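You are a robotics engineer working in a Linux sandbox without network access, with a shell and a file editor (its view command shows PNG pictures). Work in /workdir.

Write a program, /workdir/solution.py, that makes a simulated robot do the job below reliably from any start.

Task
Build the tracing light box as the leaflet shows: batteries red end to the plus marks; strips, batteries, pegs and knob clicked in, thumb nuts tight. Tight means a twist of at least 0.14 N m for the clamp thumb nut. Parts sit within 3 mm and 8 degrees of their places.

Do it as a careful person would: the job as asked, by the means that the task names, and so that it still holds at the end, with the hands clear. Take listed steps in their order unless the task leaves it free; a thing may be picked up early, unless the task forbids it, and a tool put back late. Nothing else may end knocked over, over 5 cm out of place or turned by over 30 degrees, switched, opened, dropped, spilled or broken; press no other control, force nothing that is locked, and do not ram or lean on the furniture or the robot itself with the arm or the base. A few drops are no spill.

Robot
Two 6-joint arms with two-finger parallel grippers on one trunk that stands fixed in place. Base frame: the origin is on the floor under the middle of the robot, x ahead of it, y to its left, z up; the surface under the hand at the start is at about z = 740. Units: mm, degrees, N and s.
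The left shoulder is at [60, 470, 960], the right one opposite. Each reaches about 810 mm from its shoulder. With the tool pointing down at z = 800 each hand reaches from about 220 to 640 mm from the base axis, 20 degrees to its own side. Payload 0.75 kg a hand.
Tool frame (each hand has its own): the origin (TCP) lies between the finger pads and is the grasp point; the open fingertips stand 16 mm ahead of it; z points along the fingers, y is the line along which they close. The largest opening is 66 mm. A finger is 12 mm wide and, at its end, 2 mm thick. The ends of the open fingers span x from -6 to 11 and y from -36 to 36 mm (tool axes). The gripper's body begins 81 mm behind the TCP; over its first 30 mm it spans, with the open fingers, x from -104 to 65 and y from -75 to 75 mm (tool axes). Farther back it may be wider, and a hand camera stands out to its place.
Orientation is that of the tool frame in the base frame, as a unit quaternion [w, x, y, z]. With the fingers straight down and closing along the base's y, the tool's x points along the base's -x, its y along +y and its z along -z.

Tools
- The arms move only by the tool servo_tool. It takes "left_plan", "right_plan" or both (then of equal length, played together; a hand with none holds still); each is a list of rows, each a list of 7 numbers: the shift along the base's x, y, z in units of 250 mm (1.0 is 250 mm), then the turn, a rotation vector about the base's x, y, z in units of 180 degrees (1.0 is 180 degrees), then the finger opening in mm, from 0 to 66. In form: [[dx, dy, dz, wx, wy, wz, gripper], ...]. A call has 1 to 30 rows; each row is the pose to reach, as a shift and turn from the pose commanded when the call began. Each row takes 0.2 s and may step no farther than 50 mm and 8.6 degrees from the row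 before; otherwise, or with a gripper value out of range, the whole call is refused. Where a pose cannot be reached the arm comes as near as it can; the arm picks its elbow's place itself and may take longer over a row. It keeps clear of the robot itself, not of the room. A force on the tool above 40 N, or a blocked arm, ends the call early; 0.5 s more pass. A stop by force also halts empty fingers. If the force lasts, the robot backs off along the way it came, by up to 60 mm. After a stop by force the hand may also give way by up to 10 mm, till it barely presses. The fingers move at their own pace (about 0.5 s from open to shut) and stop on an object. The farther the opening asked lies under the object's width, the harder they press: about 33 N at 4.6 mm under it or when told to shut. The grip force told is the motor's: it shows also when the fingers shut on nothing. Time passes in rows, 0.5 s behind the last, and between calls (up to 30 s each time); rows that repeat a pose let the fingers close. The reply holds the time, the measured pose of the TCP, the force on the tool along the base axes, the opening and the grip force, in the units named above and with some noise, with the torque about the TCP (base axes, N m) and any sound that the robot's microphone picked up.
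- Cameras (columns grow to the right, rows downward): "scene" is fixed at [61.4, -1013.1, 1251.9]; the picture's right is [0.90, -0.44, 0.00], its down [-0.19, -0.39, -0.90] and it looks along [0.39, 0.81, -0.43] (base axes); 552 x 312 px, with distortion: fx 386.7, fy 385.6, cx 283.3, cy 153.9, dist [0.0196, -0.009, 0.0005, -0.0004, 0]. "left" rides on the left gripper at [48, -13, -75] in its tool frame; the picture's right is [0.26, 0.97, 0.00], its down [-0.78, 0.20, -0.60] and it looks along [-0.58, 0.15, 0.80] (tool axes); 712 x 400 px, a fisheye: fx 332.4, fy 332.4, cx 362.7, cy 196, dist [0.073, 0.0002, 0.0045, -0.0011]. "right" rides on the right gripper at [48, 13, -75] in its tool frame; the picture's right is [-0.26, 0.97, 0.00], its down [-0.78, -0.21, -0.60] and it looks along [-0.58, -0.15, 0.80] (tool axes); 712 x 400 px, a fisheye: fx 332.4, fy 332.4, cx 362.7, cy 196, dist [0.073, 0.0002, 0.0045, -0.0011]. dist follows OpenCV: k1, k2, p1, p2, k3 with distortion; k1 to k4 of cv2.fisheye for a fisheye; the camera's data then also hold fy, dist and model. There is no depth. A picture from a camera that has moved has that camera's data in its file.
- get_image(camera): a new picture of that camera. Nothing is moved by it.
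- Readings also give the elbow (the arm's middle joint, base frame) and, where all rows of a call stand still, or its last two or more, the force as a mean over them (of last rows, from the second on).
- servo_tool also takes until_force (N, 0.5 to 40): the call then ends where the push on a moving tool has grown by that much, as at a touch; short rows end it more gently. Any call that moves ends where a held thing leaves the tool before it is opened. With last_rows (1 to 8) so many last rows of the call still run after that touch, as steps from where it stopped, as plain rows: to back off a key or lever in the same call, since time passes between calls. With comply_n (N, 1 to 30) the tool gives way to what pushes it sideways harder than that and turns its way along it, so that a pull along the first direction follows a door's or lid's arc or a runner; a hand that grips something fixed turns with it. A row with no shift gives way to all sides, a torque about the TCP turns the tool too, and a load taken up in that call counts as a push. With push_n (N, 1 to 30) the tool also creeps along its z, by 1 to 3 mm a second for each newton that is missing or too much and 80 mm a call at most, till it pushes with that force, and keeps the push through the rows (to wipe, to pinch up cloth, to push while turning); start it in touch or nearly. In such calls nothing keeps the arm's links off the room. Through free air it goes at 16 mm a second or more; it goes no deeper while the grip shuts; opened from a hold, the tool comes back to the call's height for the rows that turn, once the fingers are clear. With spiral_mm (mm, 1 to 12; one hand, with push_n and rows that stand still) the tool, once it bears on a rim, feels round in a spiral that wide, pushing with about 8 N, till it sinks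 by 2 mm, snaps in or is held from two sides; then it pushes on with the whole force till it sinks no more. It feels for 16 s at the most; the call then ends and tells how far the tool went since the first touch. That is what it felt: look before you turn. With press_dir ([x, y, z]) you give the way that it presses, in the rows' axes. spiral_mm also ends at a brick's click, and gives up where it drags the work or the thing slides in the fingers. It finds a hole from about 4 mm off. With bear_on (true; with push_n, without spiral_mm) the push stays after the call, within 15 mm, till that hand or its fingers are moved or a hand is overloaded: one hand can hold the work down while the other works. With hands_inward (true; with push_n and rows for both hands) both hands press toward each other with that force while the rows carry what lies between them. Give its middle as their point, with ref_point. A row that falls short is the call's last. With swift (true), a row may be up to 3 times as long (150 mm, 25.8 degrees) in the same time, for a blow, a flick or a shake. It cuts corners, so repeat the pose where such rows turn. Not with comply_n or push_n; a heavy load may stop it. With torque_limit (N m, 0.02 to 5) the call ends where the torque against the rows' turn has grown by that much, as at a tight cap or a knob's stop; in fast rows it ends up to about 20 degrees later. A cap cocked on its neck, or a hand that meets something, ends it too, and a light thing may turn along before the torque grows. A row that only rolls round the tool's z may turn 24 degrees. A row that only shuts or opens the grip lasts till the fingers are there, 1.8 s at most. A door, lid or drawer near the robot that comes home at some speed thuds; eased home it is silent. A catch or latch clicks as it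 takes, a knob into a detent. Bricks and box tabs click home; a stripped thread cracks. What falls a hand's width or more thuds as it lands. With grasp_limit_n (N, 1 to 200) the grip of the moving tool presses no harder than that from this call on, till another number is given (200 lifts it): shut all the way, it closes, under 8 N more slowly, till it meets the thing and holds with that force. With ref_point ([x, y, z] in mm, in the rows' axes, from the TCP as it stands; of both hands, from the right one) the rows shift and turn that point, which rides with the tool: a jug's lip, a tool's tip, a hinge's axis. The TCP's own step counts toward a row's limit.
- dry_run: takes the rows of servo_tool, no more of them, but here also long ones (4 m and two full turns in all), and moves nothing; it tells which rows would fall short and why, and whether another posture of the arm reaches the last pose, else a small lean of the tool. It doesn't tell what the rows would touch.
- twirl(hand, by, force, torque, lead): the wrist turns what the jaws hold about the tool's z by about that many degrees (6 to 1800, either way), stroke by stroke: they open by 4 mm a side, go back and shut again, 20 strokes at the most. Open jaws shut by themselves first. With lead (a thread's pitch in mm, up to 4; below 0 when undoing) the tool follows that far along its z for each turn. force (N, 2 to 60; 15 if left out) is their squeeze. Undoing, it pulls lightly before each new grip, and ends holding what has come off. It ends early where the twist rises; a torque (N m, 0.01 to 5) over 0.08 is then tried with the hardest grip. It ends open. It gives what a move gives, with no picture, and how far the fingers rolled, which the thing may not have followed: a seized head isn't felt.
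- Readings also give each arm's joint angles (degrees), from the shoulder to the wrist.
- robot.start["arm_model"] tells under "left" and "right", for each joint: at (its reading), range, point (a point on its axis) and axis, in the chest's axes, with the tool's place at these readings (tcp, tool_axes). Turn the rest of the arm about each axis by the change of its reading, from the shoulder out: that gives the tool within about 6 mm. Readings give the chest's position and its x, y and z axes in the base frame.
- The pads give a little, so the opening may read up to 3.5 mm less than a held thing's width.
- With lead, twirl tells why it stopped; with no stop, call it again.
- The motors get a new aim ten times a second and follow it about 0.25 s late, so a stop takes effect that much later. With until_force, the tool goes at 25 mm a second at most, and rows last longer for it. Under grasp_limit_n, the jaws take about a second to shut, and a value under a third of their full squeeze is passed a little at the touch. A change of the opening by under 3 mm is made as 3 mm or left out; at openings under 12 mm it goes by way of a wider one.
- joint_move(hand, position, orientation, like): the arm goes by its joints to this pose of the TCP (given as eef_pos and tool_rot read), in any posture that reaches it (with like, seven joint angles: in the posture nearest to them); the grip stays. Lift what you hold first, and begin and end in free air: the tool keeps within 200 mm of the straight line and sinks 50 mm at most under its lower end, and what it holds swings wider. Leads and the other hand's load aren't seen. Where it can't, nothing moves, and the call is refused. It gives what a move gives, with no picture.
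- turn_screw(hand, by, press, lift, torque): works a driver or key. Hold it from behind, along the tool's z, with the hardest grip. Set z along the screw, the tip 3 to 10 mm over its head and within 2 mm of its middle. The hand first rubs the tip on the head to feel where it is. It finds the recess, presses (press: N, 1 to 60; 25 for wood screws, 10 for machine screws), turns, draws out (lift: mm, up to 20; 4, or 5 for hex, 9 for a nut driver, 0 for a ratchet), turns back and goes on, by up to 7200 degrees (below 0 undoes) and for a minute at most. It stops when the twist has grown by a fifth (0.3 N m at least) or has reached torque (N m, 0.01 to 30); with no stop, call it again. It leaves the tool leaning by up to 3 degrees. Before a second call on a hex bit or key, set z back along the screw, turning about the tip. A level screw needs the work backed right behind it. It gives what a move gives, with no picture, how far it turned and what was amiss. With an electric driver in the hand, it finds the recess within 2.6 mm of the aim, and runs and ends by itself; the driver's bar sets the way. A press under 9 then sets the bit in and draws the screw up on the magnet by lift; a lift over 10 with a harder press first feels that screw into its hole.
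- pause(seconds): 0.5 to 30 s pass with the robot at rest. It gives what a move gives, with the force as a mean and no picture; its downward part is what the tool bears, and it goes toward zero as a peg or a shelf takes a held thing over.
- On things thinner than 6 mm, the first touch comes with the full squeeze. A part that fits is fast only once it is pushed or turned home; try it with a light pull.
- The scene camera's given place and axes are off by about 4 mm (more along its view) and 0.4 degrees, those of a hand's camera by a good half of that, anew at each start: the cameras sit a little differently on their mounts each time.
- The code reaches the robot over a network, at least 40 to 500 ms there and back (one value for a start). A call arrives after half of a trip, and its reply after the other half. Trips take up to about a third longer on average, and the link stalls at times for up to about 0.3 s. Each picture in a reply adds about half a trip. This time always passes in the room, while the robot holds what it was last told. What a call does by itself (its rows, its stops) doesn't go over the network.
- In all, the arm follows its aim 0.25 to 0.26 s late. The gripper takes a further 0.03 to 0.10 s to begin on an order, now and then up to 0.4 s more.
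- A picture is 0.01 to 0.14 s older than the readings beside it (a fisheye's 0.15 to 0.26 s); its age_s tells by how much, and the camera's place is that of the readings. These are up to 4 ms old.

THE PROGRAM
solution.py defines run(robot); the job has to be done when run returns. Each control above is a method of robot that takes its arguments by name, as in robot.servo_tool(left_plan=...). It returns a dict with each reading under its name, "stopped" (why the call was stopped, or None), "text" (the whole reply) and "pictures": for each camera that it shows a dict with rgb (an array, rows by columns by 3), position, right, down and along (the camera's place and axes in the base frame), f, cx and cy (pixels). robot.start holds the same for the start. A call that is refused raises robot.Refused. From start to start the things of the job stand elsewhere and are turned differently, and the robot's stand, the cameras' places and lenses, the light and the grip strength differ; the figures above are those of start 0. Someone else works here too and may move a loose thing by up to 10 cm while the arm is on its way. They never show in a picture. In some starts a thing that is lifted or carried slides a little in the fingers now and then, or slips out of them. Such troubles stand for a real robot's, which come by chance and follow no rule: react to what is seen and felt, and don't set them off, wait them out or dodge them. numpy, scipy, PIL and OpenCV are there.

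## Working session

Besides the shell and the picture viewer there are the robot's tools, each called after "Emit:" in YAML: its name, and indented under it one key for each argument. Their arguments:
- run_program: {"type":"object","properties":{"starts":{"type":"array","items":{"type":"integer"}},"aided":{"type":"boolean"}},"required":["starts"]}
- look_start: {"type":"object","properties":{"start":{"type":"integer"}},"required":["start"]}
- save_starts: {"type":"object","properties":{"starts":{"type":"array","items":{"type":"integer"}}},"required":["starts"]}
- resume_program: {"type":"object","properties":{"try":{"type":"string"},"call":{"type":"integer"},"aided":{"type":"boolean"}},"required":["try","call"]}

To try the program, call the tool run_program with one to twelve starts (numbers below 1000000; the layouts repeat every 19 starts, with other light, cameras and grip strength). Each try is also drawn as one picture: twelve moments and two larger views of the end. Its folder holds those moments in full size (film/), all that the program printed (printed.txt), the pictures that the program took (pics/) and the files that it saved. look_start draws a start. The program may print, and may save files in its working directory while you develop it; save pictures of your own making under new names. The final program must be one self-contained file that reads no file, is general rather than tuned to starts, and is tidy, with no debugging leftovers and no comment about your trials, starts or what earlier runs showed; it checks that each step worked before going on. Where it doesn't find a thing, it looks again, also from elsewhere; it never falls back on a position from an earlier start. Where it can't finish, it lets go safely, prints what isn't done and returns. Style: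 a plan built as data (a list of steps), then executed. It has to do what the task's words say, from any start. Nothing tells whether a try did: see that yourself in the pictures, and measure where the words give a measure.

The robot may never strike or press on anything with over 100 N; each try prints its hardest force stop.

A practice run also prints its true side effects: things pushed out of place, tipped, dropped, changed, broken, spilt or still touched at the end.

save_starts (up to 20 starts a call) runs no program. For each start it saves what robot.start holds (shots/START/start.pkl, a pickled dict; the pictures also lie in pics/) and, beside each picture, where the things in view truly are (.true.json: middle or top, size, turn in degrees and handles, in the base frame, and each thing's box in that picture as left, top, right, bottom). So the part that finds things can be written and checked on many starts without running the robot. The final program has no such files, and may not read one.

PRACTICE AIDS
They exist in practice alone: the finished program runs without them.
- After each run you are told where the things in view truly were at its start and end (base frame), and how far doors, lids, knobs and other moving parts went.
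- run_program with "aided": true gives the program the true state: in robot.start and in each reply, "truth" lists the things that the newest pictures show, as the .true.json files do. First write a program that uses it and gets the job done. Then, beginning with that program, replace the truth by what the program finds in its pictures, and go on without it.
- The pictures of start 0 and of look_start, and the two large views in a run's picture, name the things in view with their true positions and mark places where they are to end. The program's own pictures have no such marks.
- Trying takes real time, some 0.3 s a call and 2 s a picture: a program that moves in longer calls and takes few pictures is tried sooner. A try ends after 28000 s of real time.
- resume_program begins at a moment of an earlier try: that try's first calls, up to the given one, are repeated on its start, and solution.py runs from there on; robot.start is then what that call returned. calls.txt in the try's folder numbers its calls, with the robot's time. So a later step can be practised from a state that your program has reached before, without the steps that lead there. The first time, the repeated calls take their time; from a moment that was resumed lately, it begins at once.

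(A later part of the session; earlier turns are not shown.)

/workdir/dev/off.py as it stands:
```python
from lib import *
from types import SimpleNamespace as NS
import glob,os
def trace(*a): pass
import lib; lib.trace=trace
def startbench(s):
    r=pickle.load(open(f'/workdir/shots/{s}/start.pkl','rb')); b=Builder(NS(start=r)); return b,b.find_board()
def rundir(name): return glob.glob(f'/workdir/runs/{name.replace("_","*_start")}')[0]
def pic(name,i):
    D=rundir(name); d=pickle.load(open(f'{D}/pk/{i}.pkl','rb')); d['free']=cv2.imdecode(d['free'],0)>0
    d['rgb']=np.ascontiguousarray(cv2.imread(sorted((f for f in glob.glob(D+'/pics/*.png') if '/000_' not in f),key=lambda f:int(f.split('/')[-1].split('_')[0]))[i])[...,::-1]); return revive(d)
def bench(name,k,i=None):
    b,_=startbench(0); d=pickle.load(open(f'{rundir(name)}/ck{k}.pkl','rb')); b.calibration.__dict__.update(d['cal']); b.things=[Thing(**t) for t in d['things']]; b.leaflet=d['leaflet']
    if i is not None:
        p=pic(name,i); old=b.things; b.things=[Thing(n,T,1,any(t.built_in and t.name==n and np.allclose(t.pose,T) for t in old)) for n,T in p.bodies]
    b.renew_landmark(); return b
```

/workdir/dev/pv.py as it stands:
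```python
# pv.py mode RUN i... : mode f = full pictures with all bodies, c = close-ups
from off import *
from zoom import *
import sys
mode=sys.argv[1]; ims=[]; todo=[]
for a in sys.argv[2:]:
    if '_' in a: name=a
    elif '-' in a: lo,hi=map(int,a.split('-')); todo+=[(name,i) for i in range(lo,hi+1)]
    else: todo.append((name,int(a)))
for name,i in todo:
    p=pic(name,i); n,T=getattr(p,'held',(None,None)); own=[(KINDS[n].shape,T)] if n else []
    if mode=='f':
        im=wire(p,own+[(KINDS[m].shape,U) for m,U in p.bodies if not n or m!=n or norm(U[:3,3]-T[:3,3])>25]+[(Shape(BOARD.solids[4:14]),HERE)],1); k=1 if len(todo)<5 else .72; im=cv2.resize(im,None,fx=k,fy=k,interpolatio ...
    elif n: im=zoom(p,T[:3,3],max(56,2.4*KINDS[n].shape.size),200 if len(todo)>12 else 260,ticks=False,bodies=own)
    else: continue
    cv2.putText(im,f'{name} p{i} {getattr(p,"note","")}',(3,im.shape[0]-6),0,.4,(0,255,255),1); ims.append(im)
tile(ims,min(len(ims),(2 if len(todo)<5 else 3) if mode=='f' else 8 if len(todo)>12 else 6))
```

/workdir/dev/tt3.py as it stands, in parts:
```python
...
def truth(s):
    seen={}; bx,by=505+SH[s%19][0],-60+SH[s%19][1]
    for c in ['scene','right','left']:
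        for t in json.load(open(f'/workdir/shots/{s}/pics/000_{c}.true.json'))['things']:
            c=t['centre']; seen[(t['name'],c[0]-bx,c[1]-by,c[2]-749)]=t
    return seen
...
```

```bash
cd /workdir; ./lg 022_29 20 | cut -c1-170 | head -50; echo; ./lg 022_23 19 20 | cut -c1-170 | head -100
```

```text
1986#757 ===== 20 click in flat peg 2
1986#757 move flat peg [82.4 136.4 3.5] t90 w1.14 left c18.9 tilt20/20 w18.0 j40/31 tip[0.5 0. -0.2] LAY[-128. -17.] lean0
1994#759 refit flat peg [83.5 135.2 3.1] t90 w1.34 p187 m0.62
1999#761 miss [0.1 -1.2 0.6]
2003#763 TROUBLE the fingers missed the flat peg
2018#770 refit flat peg [83.5 135.9 3.1] t91 w1.34 p188 m0.76
2018#770 move flat peg [83.5 135.9 3.1] t91 w1.34 left c19.9 tilt24/25 w18.0 j40/31 tip[-0.5 0. -0.2] LAY[-128. -65.] lean0
2024#772 refit flat peg [83.2 135.1 2.9] t91 w1.31 p189 m0.61
2029#774 miss [0.5 -0.3 -0.6]
2033#776 TROUBLE the fingers missed the flat peg
2047#783 refit flat peg [83.2 136. 2.9] t91 w1.35 p190 m0.76
2047#783 move flat peg [83.2 136. 2.9] t91 w1.35 left c20.1 tilt19/20 w18.0 j40/31 tip[0.5 0. -0.2] LAY[-128. -17.] lean0
2053#785 refit flat peg [82.7 135.1 2.7] t91 w1.33 p191 m0.60
2058#787 miss [-0.1 -0.4 0.5]
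2062#789 TROUBLE the fingers missed the flat peg
2076#796 refit flat peg [83.6 136. 2.7] t91 w1.34 p192 m0.77
2076#796 move flat peg [83.6 136. 2.7] t91 w1.34 left c20.5 tilt29/30 w18.0 j40/31 tip[1.7 0. -1. ] LAY[-128. -65.] lean0
2082#798 refit flat peg [83. 134.9 2.6] t91 w1.30 p193 m0.62
2088#800 miss [-0. -0.6 0.2]
2092#802 TROUBLE the fingers missed the flat peg
2106#809 refit flat peg [84.1 136.1 2.6] t91 w1.33 p194 m0.76
2106#809 move flat peg [84.1 136.1 2.6] t91 w1.33 left c20.6 tilt24/25 w18.0 j40/31 tip[-0.5 0. -0.2] LAY[-200. 119.] lean0
2114#811 refit flat peg [83.5 136.1 4. ] t90 w1.33 p195 m0.75
2119#813 miss [1. -0.5 -0.2]
2123#815 TROUBLE the fingers missed the flat peg
2137#822 refit flat peg [84.2 135.7 3.8] t91 w1.33 p196 m0.76
2137#822 move flat peg [84.2 135.7 3.8] t91 w1.33 left c20.1 tilt24/25 w18.0 j40/31 tip[0.5 0. -0.2] LAY[-200. 119.] lean0
2145#824 refit flat peg [84.1 135.6 4. ] t91 w1.36 p197 m0.74
2152#827 miss [-0.6 0.7 -0.4]
2161#831 held 0.48 [6.3 0.1 1.5 -0.3 2.3 0.5] SLID p198 m0.74 o 16.7
2172#837 refit flat peg [-199.7 119.1 3.8] t90 w1.16 p199 m0.79
2172#837 move flat peg [-199.7 119.1 3.8] t90 w1.16 left c10.9 tilt0/0 w18.0 j31/31 tip[2.5 0. 0. ] LAY[-144. 111.] lean0
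2183#840 refit flat peg [-199.7 119.1 3.6] t90 w1.30 p200 m0.80
2188#842 miss [-1. -1.1 -0.2]
2196#846 held 0.44 [-1. 0.1 0.3 -0. 3. 0. ] p201 m0.72 o 16.7
2208#852 refit flat peg [-143.9 111.3 3.2] t90 w1.30 p202 m0.65
2208#852 move flat peg [-143.9 111.3 3.2] t90 w1.30 right c9.7 tilt40/50 w18.0 j31/31 tip[-1.5 0. 1.3]
2223#856 refit flat peg [-144.3 112.4 3.5] t90 w1.10 p203 m0.59
2228#858 miss [0.3 0.3 0.6]
2241#863 held 0.69 [-0. -0.1 -0.4 -0. 0.2 -0.1] p204 m0.65 o 16.7
2252#866 feel 1 [-0.1 0.9 5. ] F1 16.7
2255#867 push 7 [-0.1 0.3 4.4] F6 16.7
2255#868 held 0.71 [0.1 -0.1 -0.6 -0. -3.1 0. ] p205 m0.60 o 16.7
2260#869 push 9 [-0.9 0. 3.7] F9 16.7
2263#870 > heard: snap
2263#870 push 14 [-1.1 0.2 0.1] F12 16.7
2272#876 inspect [0.3 1.7 2.8] w1.18 f0.70 p206 m0.64

1645#714 ===== 19 click in flat peg 1
1645#714 move flat peg [-185.4 1.9 17.8] t83 w0.63 left c7.7 tilt48/35 w7.0 j20/20 tip[0. 0.6 -0.8]
1658#717 refit flat peg [-185.4 1.9 17.8] t83 w0.50 p170 m0.75
1658#717 relocate flat peg [-185.4 1.9 17.8] t83 w0.50 p170 m0.75 False
1665#719 refit flat peg [-185.4 1.9 17.8] t83 w0.40 p171 m0.68
1665#719 relocate flat peg [-185.4 1.9 17.8] t83 w0.40 p171 m0.68 False
1674#722 refit flat peg [-185.4 1.9 17.8] t83 w0.45 p172 m0.69
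1674#722 relocate flat peg [-185.4 1.9 17.8] t83 w0.45 p172 m0.69 False
1683#725 refit flat peg [-185.4 1.9 17.8] t83 w0.40 p173 m0.67
1683#725 relocate flat peg [-185.4 1.9 17.8] t83 w0.40 p173 m0.67 False
1683#725 TROUBLE the flat peg is not where it was
1683#725 move flat peg [-207.2 17.1 3.7] t90 w1.19 left c10.4 tilt0/0 w18.0 j25/31 tip[2.5 0. 0. ] LAY[-200. 215.] lean0
1687#727 refit flat peg [-207.5 17.7 3.5] t89 w1.31 p174 m0.66
1692#729 miss [-0.4 0.9 0. ]
1698#733 held 0.53 [-0.2 0.2 0.6 0. -3.2 0.2] p175 m0.65 o 16.9
1708#739 refit flat peg [-199.4 215.1 3.2] t90 w1.31 p176 m0.69
1708#739 move flat peg [-199.4 215.1 3.2] t90 w1.31 left c9.3 tilt45/45 w18.0 j31/31 tip[1.4 0. 1.4]
1712#741 refit flat peg [-200.2 215.4 3.3] t90 w1.07 p177 m0.78
1716#743 miss [0.7 -0.2 -0.1]
1726#747 held 0.65 [-0.3 0.2 0.6 -0. -3. 0.1] p178 m0.67 o 16.9
1730#749 feel 0 [-0.6 0.9 5.9] F2 16.9
1738#751 feel 1 [2.4 0.2 4.3] F0 16.9
1741#752 push 7 [1.1 1.3 3.9] F4 16.9
1741#753 held 0.67 [-0.7 0.1 0.4 0. -4.7 -0. ] p179 m0.69 o 16.9
1745#754 push 9 [1.7 0.8 3.5] F7 16.9
1748#755 push 14 [-0.5 0.9 1.3] F13 16.9
1752#756 push 19 [-1. 0.7 -1.6] F17 16.9
1760#762 inspect [0.4 2. 4. ] w1.29 f0.62 p180 m0.73
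1770#767 push 9 [-0.6 1.1 0.6] F7 0.0
1774#768 > heard: snap
1774#768 push 15 [-1.7 2.9 -1.9] F13 0.0
1782#774 inspect [0.4 -0.2 3.5] w1.30 f0.68 p182 m0.73
1782#774 ===== 20 click in flat peg 2
1786#776 NOREG p183 0.00
1825#797 NOREG p193 0.00
1830#801 stock missing [{'flat peg': 1}] weak []
1874#823 stock missing [] weak ['flat peg [-185. 0.9 15.2] t179 w0.65']
1874#823 move flat peg [-185. 0.9 15.2] t179 w0.65 right c12.0 tilt20/40 w7.0 j20/20 tip[0. -0.9 2.3] LAY[-136. -385.] lean30
1882#825 refit flat peg [-185.3 -1.1 16.1] t90 w0.77 p206 m0.67
1886#827 refit flat peg [-185.3 -1.7 12.4] t94 w0.84 p207 m0.70
1895#830 refit flat peg [-185.3 -1.5 12. ] t94 w0.81 p208 m0.70
1907#833 refit flat peg [-185. 0.8 14.3] t179 w0.79 p209 m0.76
1921#838 miss [-0.1 -0.9 0.1]
1930#842 held 0.39 [-0.6 0. -0.7 -0. 0.3 0. ] p210 m0.79 o 7.0
1941#849 refit flat peg [-135.2 -386.9 8.8] t89 w1.17 p211 m0.78
1941#849 move flat peg [-135.2 -386.9 8.8] t89 w1.17 right c8.8 tilt44/45 w7.0 j20/20 tip[0. 0.7 -0.7]
1944#851 refit flat peg [-135.6 -386.8 9. ] t89 w1.18 p212 m0.77
1948#853 miss [1.4 0.4 0. ]
1960#858 held 0.39 [0.4 -0.1 -0.6 -0.2 -4.9 -0.1] SLID p213 m0.49 o 7.0
1970#861 feel 1 [0.4 3.1 8.4] F1 7.0
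1978#863 feel 2 [2. 1.8 7.9] F0 7.0
1986#865 feel 3 [0.5 1.8 7.9] F1 7.0
1989#866 push 7 [-0.4 0.1 7.7] F6 7.0
1989#867 held 0.40 [0.8 0. -1.4 -0.2 -5.1 -0.2] SLID p214 m0.50 o 7.0
1989#867 astray [1.8 10.8 5.4]
1991#869 held 0.41 [-0.2 0.1 0.4 -0. -1. 0. ] p215 m0.52 o 7.0
2002#872 feel 1 [3.1 1.9 9.2] F2 7.0
2009#874 feel 2 [3.1 1. 9.3] F1 7.0
2017#876 feel 3 [3.1 1.5 9.3] F0 7.0
2020#877 push 7 [1.3 -1.4 9. ] F7 7.0
2020#878 held 0.38 [0. -0.1 -0.2 -0. -0.1 -0.1] p216 m0.48 o 7.0
2020#878 astray [1.4 10.7 0.3]
2022#880 held 0.38 [-0.1 -0. 0.2 0. -0.5 0. ] p217 m0.51 o 7.0
2032#883 feel 1 [1.1 1.6 11. ] F-0 7.0
2040#885 feel 2 [0.8 2.6 10.2] F0 7.0
2048#887 feel 3 [-0.3 2.2 9.8] F0 7.0
2051#888 push 7 [-0.5 0.6 9.6] F7 7.0
2051#889 held 0.42 [-0. -0.1 -0.2 -0. -0.9 0. ] p218 m0.50 o 7.0
2051#889 astray [1.2 10.8 1.1]
2054#891 held 0.43 [0.2 -0. 0.3 0. -3. 0. ] p219 m0.49 o 7.0
2064#894 feel 1 [2.3 2.2 10.4] F2 7.0
2071#896 feel 2 [0.7 1.2 10.2] F0 7.0
2079#898 feel 3 [0.7 1.9 10.6] F0 7.0
2082#899 push 7 [-0.2 0.4 9.3] F5 7.0
2082#900 held 0.38 [-0.1 -0. -0.1 -0. -1. -0. ] p220 m0.49 o 7.0
2082#900 astray [0.9 10.7 1.1]
2084#902 held 0.38 [0. 0.1 0.3 -0. -1.5 0.1] p221 m0.51 o 7.0
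2095#905 feel 1 [2.9 1.3 9.5] F2 7.0
2102#907 feel 2 [1.1 2.6 9.3] F0 7.0
2110#909 feel 3 [0.8 1.5 10.3] F1 7.0
2113#910 push 7 [-0.8 -0.1 8.4] F7 7.0
2113#911 held 0.41 [-0. -0. -0.3 -0. -0.8 0. ] p222 m0.49 o 7.0
2113#911 astray [0.5 10.6 0.8]
2116#912 TROUBLE the flat peg does not go into its place
2117#914 held 0.53 [-0.8 -0.4 3.2 -0. -2.5 -0.4] SLID p223 m0.56 o 7.0
2144#925 refit flat peg [-132. 28.2 8.8] t91 w1.28 p224 m0.69
2144#925 move flat peg [-132. 28.2 8.8] t91 w1.28 left c9.0 tilt1/0 w7.0 j20/20 tip[0. 5.5 0. ] LAY[-128. -9.] lean0
2149#927 refit flat peg [-132. 27.8 8.7] t90 w1.18 p225 m0.73
2155#930 miss [-1.3 0.3 -0.4]
2161#934 held 0.35 [0. -0. 0.4 -0. -1.8 0. ] p226 m0.66 o 7.0
2171#940 refit flat peg [-128. -6.7 8.6] t90 w1.22 p227 m0.62
2171#940 move flat peg [-128. -6.7 8.6] t90 w1.22 left c8.9 tilt5/5 w7.0 j20/20 tip[0. -4. 0.3] LAY[-128. -9.] lean0
2174#942 refit flat peg [-128.1 -6.6 8.6] t90 w1.22 p228 m0.61
2179#944 miss [-0.3 0.3 0.2]
2184#948 held 0.35 [-0.8 0. 0.6 -0. -2.2 0.1] p229 m0.64 o 7.0
2193#954 refit flat peg [-130.2 -6.9 8.7] t90 w1.24 p230 m0.61
2193#954 move flat peg [-130.2 -6.9 8.7] t90 w1.24 right c11.4 tilt35/55 w7.0 j20/20 tip[0. 0.4 0.3]
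2206#957 refit flat peg [-131.2 -6.7 8.6] t90 w0.80 p231 m0.71
2216#960 refit flat peg [-130.5 -6.7 8.8] t90 w1.00 p232 m0.74
2230#964 miss [-0.6 -0.5 -0.2]
```

```bash
cd /workdir; cat src/c_arm.py | sed -n 1,113p; cat src/b_shape.py | sed -n 1,136p | grep -n "def \|^class \|^[A-Z_]* =" 
```

```text
# ----------------------------------------------------------------------------------------------
# The arms and the grippers
# ----------------------------------------------------------------------------------------------

SIDE = dict(left=-1, right=1)
UPPER_ARM, FOREARM, WRIST_TO_TCP = np.array([59.55, 0, 300]), 300.0, 199.8
JOINT_LOW = np.array([-175, -104, 11.3, -175, -105, -175])
JOINT_HIGH = np.array([175, 70, 152, 175, 126, 175])
TRUNK = Shape([block((-100, 170), (-800, 800), (500, 950), "black")], 100)
DOWN = np.diag([-1.0, 1.0, -1.0])
TIP = np.array([3.8, 0, 16])
CAMERA_PLACE, CAMERA_VIEW = np.array([48, 0, -75.4]), np.array([-0.585, 0, 0.811])
FINGER_EDGES = np.array([[(-1.0, 0, 16), (-21, 5.44, -40)], [(-1, 0, 15.75), (8, 0.15, 16.2)],
                         [(8.58, 2.1, 16), (17.94, 21.47, -30)]])


def shoulder(side):
    return np.array([60.0, -470.0 * SIDE[side], 960.0])


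def links(side, joints):
    """Tool pose, elbow, wrist and the six joint axes for these joint angles."""
    s = SIDE[side]
    waist = rot(Z, s * joints[0])
    upper = waist @ rot(Y, joints[1])
    fore = upper @ rot(Y, joints[2])
    rolled = fore @ rot(Z, s * joints[3])
    tool = rolled @ rot(Y, joints[4]) @ rot(Z, s * joints[5])
    elbow = shoulder(side) + upper @ UPPER_ARM
    wrist = elbow + FOREARM * fore[:, 2]
    axes = np.array([s * Z, waist[:, 1], waist[:, 1], s * fore[:, 2], rolled[:, 1], s * tool[:, 2]])
    return pose(wrist + WRIST_TO_TCP * tool[:, 2], tool), elbow, wrist, axes


def jacobian(side, joints):
    """The tool's step (mm, degrees) for one degree of each joint."""
    tool, elbow, wrist, axes = links(side, joints)
    pivots = np.array([shoulder(side), shoulder(side), elbow, wrist, wrist, wrist])
    return np.vstack([np.radians(np.cross(axes, tool[:3, 3] - pivots)).T, axes.T])


def postures(side, tools):
    """For tool poses: the joint angles with the elbow up, and the distance from the shoulder to the wrist."""
    s, upper = SIDE[side], norm(UPPER_ARM)
    w = tools[..., :3, 3] - WRIST_TO_TCP * tools[..., :3, 2] - shoulder(side)
    stretch = np.linalg.norm(w, axis=-1)
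    bend = np.arccos(np.clip((stretch ** 2 - upper ** 2 - FOREARM ** 2) / (2 * upper * FOREARM), -1, 1))
    waist, crank = np.arctan2(w[..., 1], w[..., 0]), np.arctan2(UPPER_ARM[0], UPPER_ARM[2])
    lean = np.arctan2(np.hypot(w[..., 0], w[..., 1]), w[..., 2]) - np.arctan2(FOREARM * np.sin(bend), upper + FOREARM * np.cos(bend))
    cw, sw, cl, sl = (f(a)[..., None] for a in (waist, lean + bend) for f in (np.cos, np.sin))
    ahead, across, up = cw * tools[..., 0, :3] + sw * tools[..., 1, :3], cw * tools[..., 1, :3] - sw * tools[..., 0, :3], tools[..., 2, :3]
    under, along = cl * ahead - sl * up, sl * ahead + cl * up
    return np.degrees(np.stack([s * waist, lean - crank, bend + crank, s * np.arctan2(across[..., 2], under[..., 2]),
                                np.arccos(np.clip(along[..., 2], -1, 1)), s * np.arctan2(along[..., 1], -along[..., 0])], -1)), stretch


def camera_mount(side):
    s = SIDE[side]
    axes = np.array([[-0.256 * s, -0.7756, -0.577], [0.9667, -0.2052 * s, -0.153 * s], [0, -0.597, 0.8022]])
    u, _, v = np.linalg.svd(axes)
    return pose((48, 12.7 * s, -75.4), u @ v)


def finger_rings(depths):
    """The corners of the finger on the tool's +y side, when shut, at these distances behind its tip."""
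    d = np.asarray(depths, float)[:, None]
    back, front, inner, outer = -1 - 0.357 * d, 8.6 + 0.205 * d, 0.097 * d, np.minimum(2.1 + 0.42 * d, 25.5)
    return np.stack([np.c_[x, y, 16 - d] for x, y in ((back, inner), (front, inner), (front, outer), (back, outer))], 1)


def knuckle():
    a = np.radians(np.arange(-90, 91, 15))
    return np.array([(x, y, z) for x, z in zip(19.5 + 11 * np.cos(a), -52 + 11 * np.sin(a)) for y in (6, 12, 19, 25.5)])


def both_fingers(points, opening):
    one = points.reshape(-1, 3) + (0, opening / 2, 0)
    return one, one * (1, -1, 1)


def finger_mask(picture, mount, opening):
    """Where the picture is free of the hand's own fingers."""
    base = np.array([(x, y, z) for x in np.linspace(-25, 22, 9) for y in (6, 17, 29) for z in (-50, -60, -68, -75)])
    mask = np.zeros(picture.rgb.shape[:2], np.uint8)
    for piece in (finger_rings(np.linspace(0, 30, 6)), finger_rings(np.linspace(30, 66, 6)), knuckle(), base):
        for points in both_fingers(piece, opening):
            cv2.fillConvexPoly(mask, cv2.convexHull(np.round(picture.pixel(apply(inv(mount), points))).astype(np.int32)), 1)
    return cv2.dilate(mask, np.ones((7, 7), np.uint8)) == 0


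def skin(xs, ys, zs, step=9.0):
    axes = [np.linspace(a, b, int(abs(b - a) / step) + 2) for a, b in (xs, ys, zs)]
    return np.array([p for p in itertools.product(*axes) if any(v in ends for v, ends in zip(p, (xs, ys, zs)))])


def _finger_skin():
    rings = finger_rings([0, 2, 4, 6.5, 9, 12, 16, 21, 27, 34, 42, 51, 60, 70])
    sides = [rings + (np.roll(rings, -1, 1) - rings) * u for u in (0, 0.25, 0.5, 0.75)]
    return np.vstack([np.reshape(sides, (-1, 3)), knuckle()[::3]])


FINGER_SKIN = _finger_skin()
BODY_SKIN = np.vstack([skin((-32, 24), (-75, 75), (-81, -115)), skin((-28, 28), (-26, 26), (-115, -215), 16),
                       skin((-104, -50), (-24, 24), (-105, -155), 12), skin((42, 65), (-24, 24), (-73, -97))])
BODY_CORNERS = BODY_SKIN[ConvexHull(BODY_SKIN).vertices]
BODY_MARGIN = 4.0


def hand_room(scene, tool, opening, within=25.0):
    """How near the gripper comes to the scene at a tool pose; its body counts as a little larger."""
    fingers = np.vstack(both_fingers(FINGER_SKIN, opening))
    return min(scene.distance(apply(tool, fingers), within).min(),
               scene.distance(apply(tool, BODY_SKIN), within + BODY_MARGIN).min() - BODY_MARGIN)
5:COLOURS = dict(mat=(95, 145, 120), wood=(225, 175, 115), table=(240, 215, 165), white=(240, 240, 238),
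9:PAINT = {name: i for i, name in enumerate(COLOURS)}
10:PALETTE = np.array(list(COLOURS.values()), float)
13:def block(xs, ys, zs, paint, axes=np.eye(3)):
18:def rod(x, y, zs, radius, paint):
22:def span(middle, width):
26:class Shape:
29:    def __init__(self, solids, step=1.5):
52:    def edges(self, eye):
67:    def points(self, k, scaled):
71:def joined(bodies):
77:class Scene:
80:    def __init__(self, bodies):
91:    def cast(self, eye, rays):
117:    def looks(self, solid, normal):
122:    def distance(self, points, within=25.0):
```

```bash
cd /workdir; ./py dev/pv.py c 022_29 187 191 195 197 198 022_23 170 173 206 207 208 209 210 211 212 213 214 216 220 223 224 231 232; grep -n "#76[123] " runs/022_start29/log.txt; sed -n '761,764p' runs/022_start29/calls.txt | cut -c1-200
```

```text
340:1999#761 miss [ 0.1 -1.2  0.6]
341:2003#763 TROUBLE the fingers missed the flat peg
761 1999.3 s servo_tool
762 2000.8 s servo_tool
763 2003.1 s servo_tool
764 2004.3 s servo_tool
```

View /workdir/v/a.png

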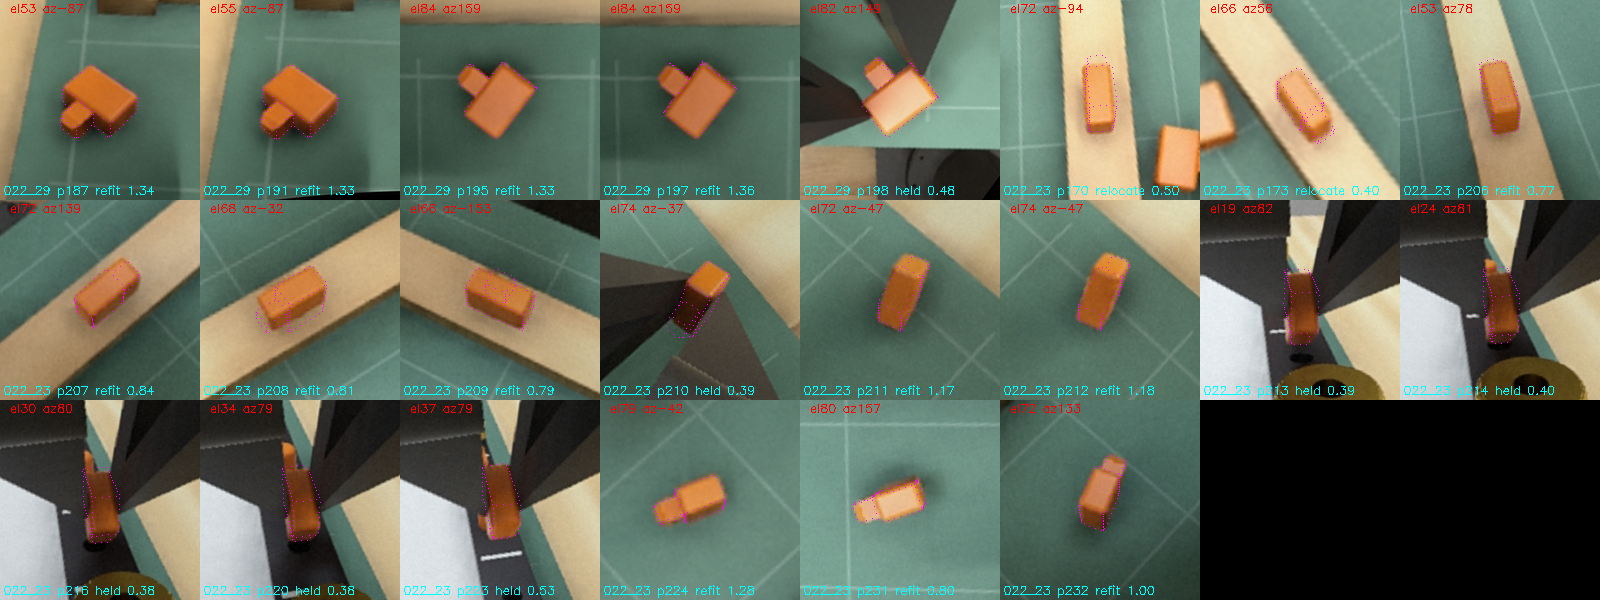

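```bash
cd /workdir; ./lg 022_19 9 | cut -c1-150 | sed -n 63,80p; cat dev/tt3.py | head -20; ./py - <<'E'
from tt3 import truth
for s in range(19):
    print(s,[(k[0][:7],*[round(v) for v in k[1:]]) for k in truth(s) if 'peg' in k[0] and 'bar' not in k[0] and k[3]>9 or k[3]>10.5 and any(n in k[0] for n in('strip','batt','nut','knob'))])
E
sed -n 26,50p src/b_shape.py; sed -n 120,136p src/b_shape.py
```

```text
730#348 held 0.23 [-1.4 0.2 -1.3 0.9 -15.5 -0. ] SLID p81 m0.54 o 10.9
734#349 push 9 [-2.6 -0.4 0.5] F7 10.9
737#350 push 14 [-2.6 -0.3 0.4] F15 10.9
740#351 push 19 [-2.6 -0.3 0.3] F20 10.9
748#357 inspect [1.2 6.8 2.2] w0.51 f0.23 p82 m0.59
748#357 TROUBLE the strip does not sit in its place
752#359 refit strip [-5.5 56.4 25.2] t9 w1.37 p83 m0.69
752#359 move strip [-5.5 56.4 25.2] t9 w1.37 right c5.6 tilt24/15 w12 j25/25 tip[-19.4 0. -2.4]
757#361 refit strip [-6.8 57.7 22.7] t14 w1.11 p84 m0.60
761#363 miss [0.8 -0.8 0.9]
764#365 TROUBLE the fingers missed the strip
784#371 > heard: pop
784#372 NOREG p85 0.29
784#372 refit strip [-6.8 57.7 22.7] t14 w0.54 p85 m0.29
784#372 relocate strip [-7.6 37.2 21.7] t3 w1.54 p85 m0.29 True
784#372 move strip [-7.6 37.2 21.7] t3 w1.54 None
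784#372 TROUBLE the strip cannot be taken
787#374 NOREG p86 0.29
import json,sys
SH={0:(0,0),1:(0,50),2:(50,50),3:(0,150),4:(50,100),5:(0,0),6:(0,150),7:(0,150),8:(50,100),9:(0,200),10:(0,50),11:(50,150),12:(0,150),13:(0,100),14:(50,100),15:(0,150),16:(50,100),17:(0,150),18:(0,50)}
def truth(s):
    seen={}; bx,by=505+SH[s%19][0],-60+SH[s%19][1]
    for c in ['scene','right','left']:
        for t in json.load(open(f'/workdir/shots/{s}/pics/000_{c}.true.json'))['things']:
            c=t['centre']; seen[(t['name'],c[0]-bx,c[1]-by,c[2]-749)]=t
    return seen
if __name__=='__main__':
  for s in range(19):
    seen=truth(s); print(s,SH[s],end=''); last=None
    for k in sorted(seen):
        t=seen[k]
        if k[0].endswith('bar'): continue
        if k[0]!=last: print('|',k[0].split()[-1][:3],end=''); last=k[0]
        if t['tilt'] or k[1]>95 or 'panel' in k[0]: print(f"({k[1]:.0f},{k[2]:.0f},{k[3]:.0f};{t['yaw']:.0f}"+(f" T{t['tilt']:.0f}" if t['tilt'] else '')+')',end='')
        else: print('.',end='')
    print()
0 []
1 []
2 []
3 []
4 []
5 []
6 []
7 []
8 []
9 []
10 []
11 []
12 []
13 []
14 []
15 []
16 []
17 []
18 []
class Shape:
    """Solids in a frame of their own, with points on their edges and on their skin."""

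    def __init__(self, solids, step=1.5):
        self.solids = solids
        self.round, self.middle, self.half, self.axes, self.paint = (np.array(a) for a in zip(*solids))
        marks = []
        for k, (is_round, _, half, _, _) in enumerate(solids):
            if is_round:
                a = np.linspace(0, 2 * np.pi, max(12, int(2 * np.pi * half[0] / min(step, 1.0))), endpoint=False)
                for end in (-1, 1):
                    marks += [(k, np.cos(t), np.sin(t), end, -np.sin(t), np.cos(t), 0) for t in a]
                continue
            for i in np.flatnonzero(half > 0.7):
                count = int(np.clip(2 * half[i] / step, 1, 260))
                for s, t in itertools.product((-1, 1), repeat=2):
                    marks += [(k, *np.roll([u, s, t], i), *np.eye(3)[i])
                              for u in (np.arange(count) + 0.5) / count * 2 - 1]
        self.marks = np.array(marks)
        rims = self.marks[self.round[self.marks[:, 0].astype(int)]]
        marks = np.vstack([self.marks] + [rims * (1, 1, 1, f, 1, 1, 1) for f in (0.2, 0.6)])
        skin = self.points(marks[:, 0].astype(int), marks[:, 1:4])
        self.low, self.high = skin.min(0), skin.max(0)
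        self.size = float(np.linalg.norm(skin, axis=1).max())
        self.skin = skin[np.unique(np.round(skin / max(2.5, self.size / 20)), axis=0, return_index=True)[1]]
        return paint, PALETTE[paint] * (0.72 + 0.28 * np.maximum(normal[:, 2:], -0.5))

    def distance(self, points, within=25.0):
        """Each point's distance to the nearest solid (negative inside), capped at within."""
        low, high = self.middle - self.extent - within, self.middle + self.extent + within
        near = np.flatnonzero(((low < points.max(0)) & (high > points.min(0))).all(1))
        boxed = [(points[:, axis, None] > low[near, axis]) & (points[:, axis, None] < high[near, axis]) for axis in range(3)]
        i, k = np.nonzero(boxed[0] & boxed[1] & boxed[2])
        k = near[k]
        local = np.einsum("ni,nij->nj", points[i] - self.middle[k], self.axes[k])
        out = np.abs(local) - self.half[k]
        is_round = self.round[k]
        out[is_round, 0] = (np.hypot(local[:, 0], local[:, 1]) - self.half[k, 0])[is_round]
        out[is_round, 1] = -1e3
        result = np.full(len(points), within)
        np.minimum.at(result, i, np.linalg.norm(np.maximum(out, 0), axis=1) + np.minimum(out.max(1), 0))
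        return result
```

```bash
cd /workdir; sed -n '361,373p' runs/022_start19/calls.txt | cut -c1-200 | tr '\n' ';'; ./py dev/pv.py f 022_19 82 83 84 85; ./py - <<'E'
from tt3 import truth
for s in range(19):
    print(s,[(k[0][:7],*[round(v) for v in k[1:]],t['tilt']) for k,t in truth(s).items() if 'peg' in k[0] and 'bar' not in k[0] and abs(k[1]+185)<12 and abs(k[2])<70])
E
```

```text
361 756.9 s get_image;362 759.2 s servo_tool;363 761.3 s servo_tool;364 762.5 s servo_tool;365 763.7 s servo_tool;366 764.7 s servo_tool;367 770.5 s servo_tool;368 772.2 s servo_tool;369 774.2 s servo_tool;370 780.0 s servo_tool;371 783.8 s servo_tool;372 783.9 s get_image;373 787.2 s servo_tool;0 []
1 []
2 []
3 []
4 []
5 []
6 []
7 []
8 []
9 []
10 []
11 []
12 []
13 []
14 []
15 []
16 []
17 []
18 []
```

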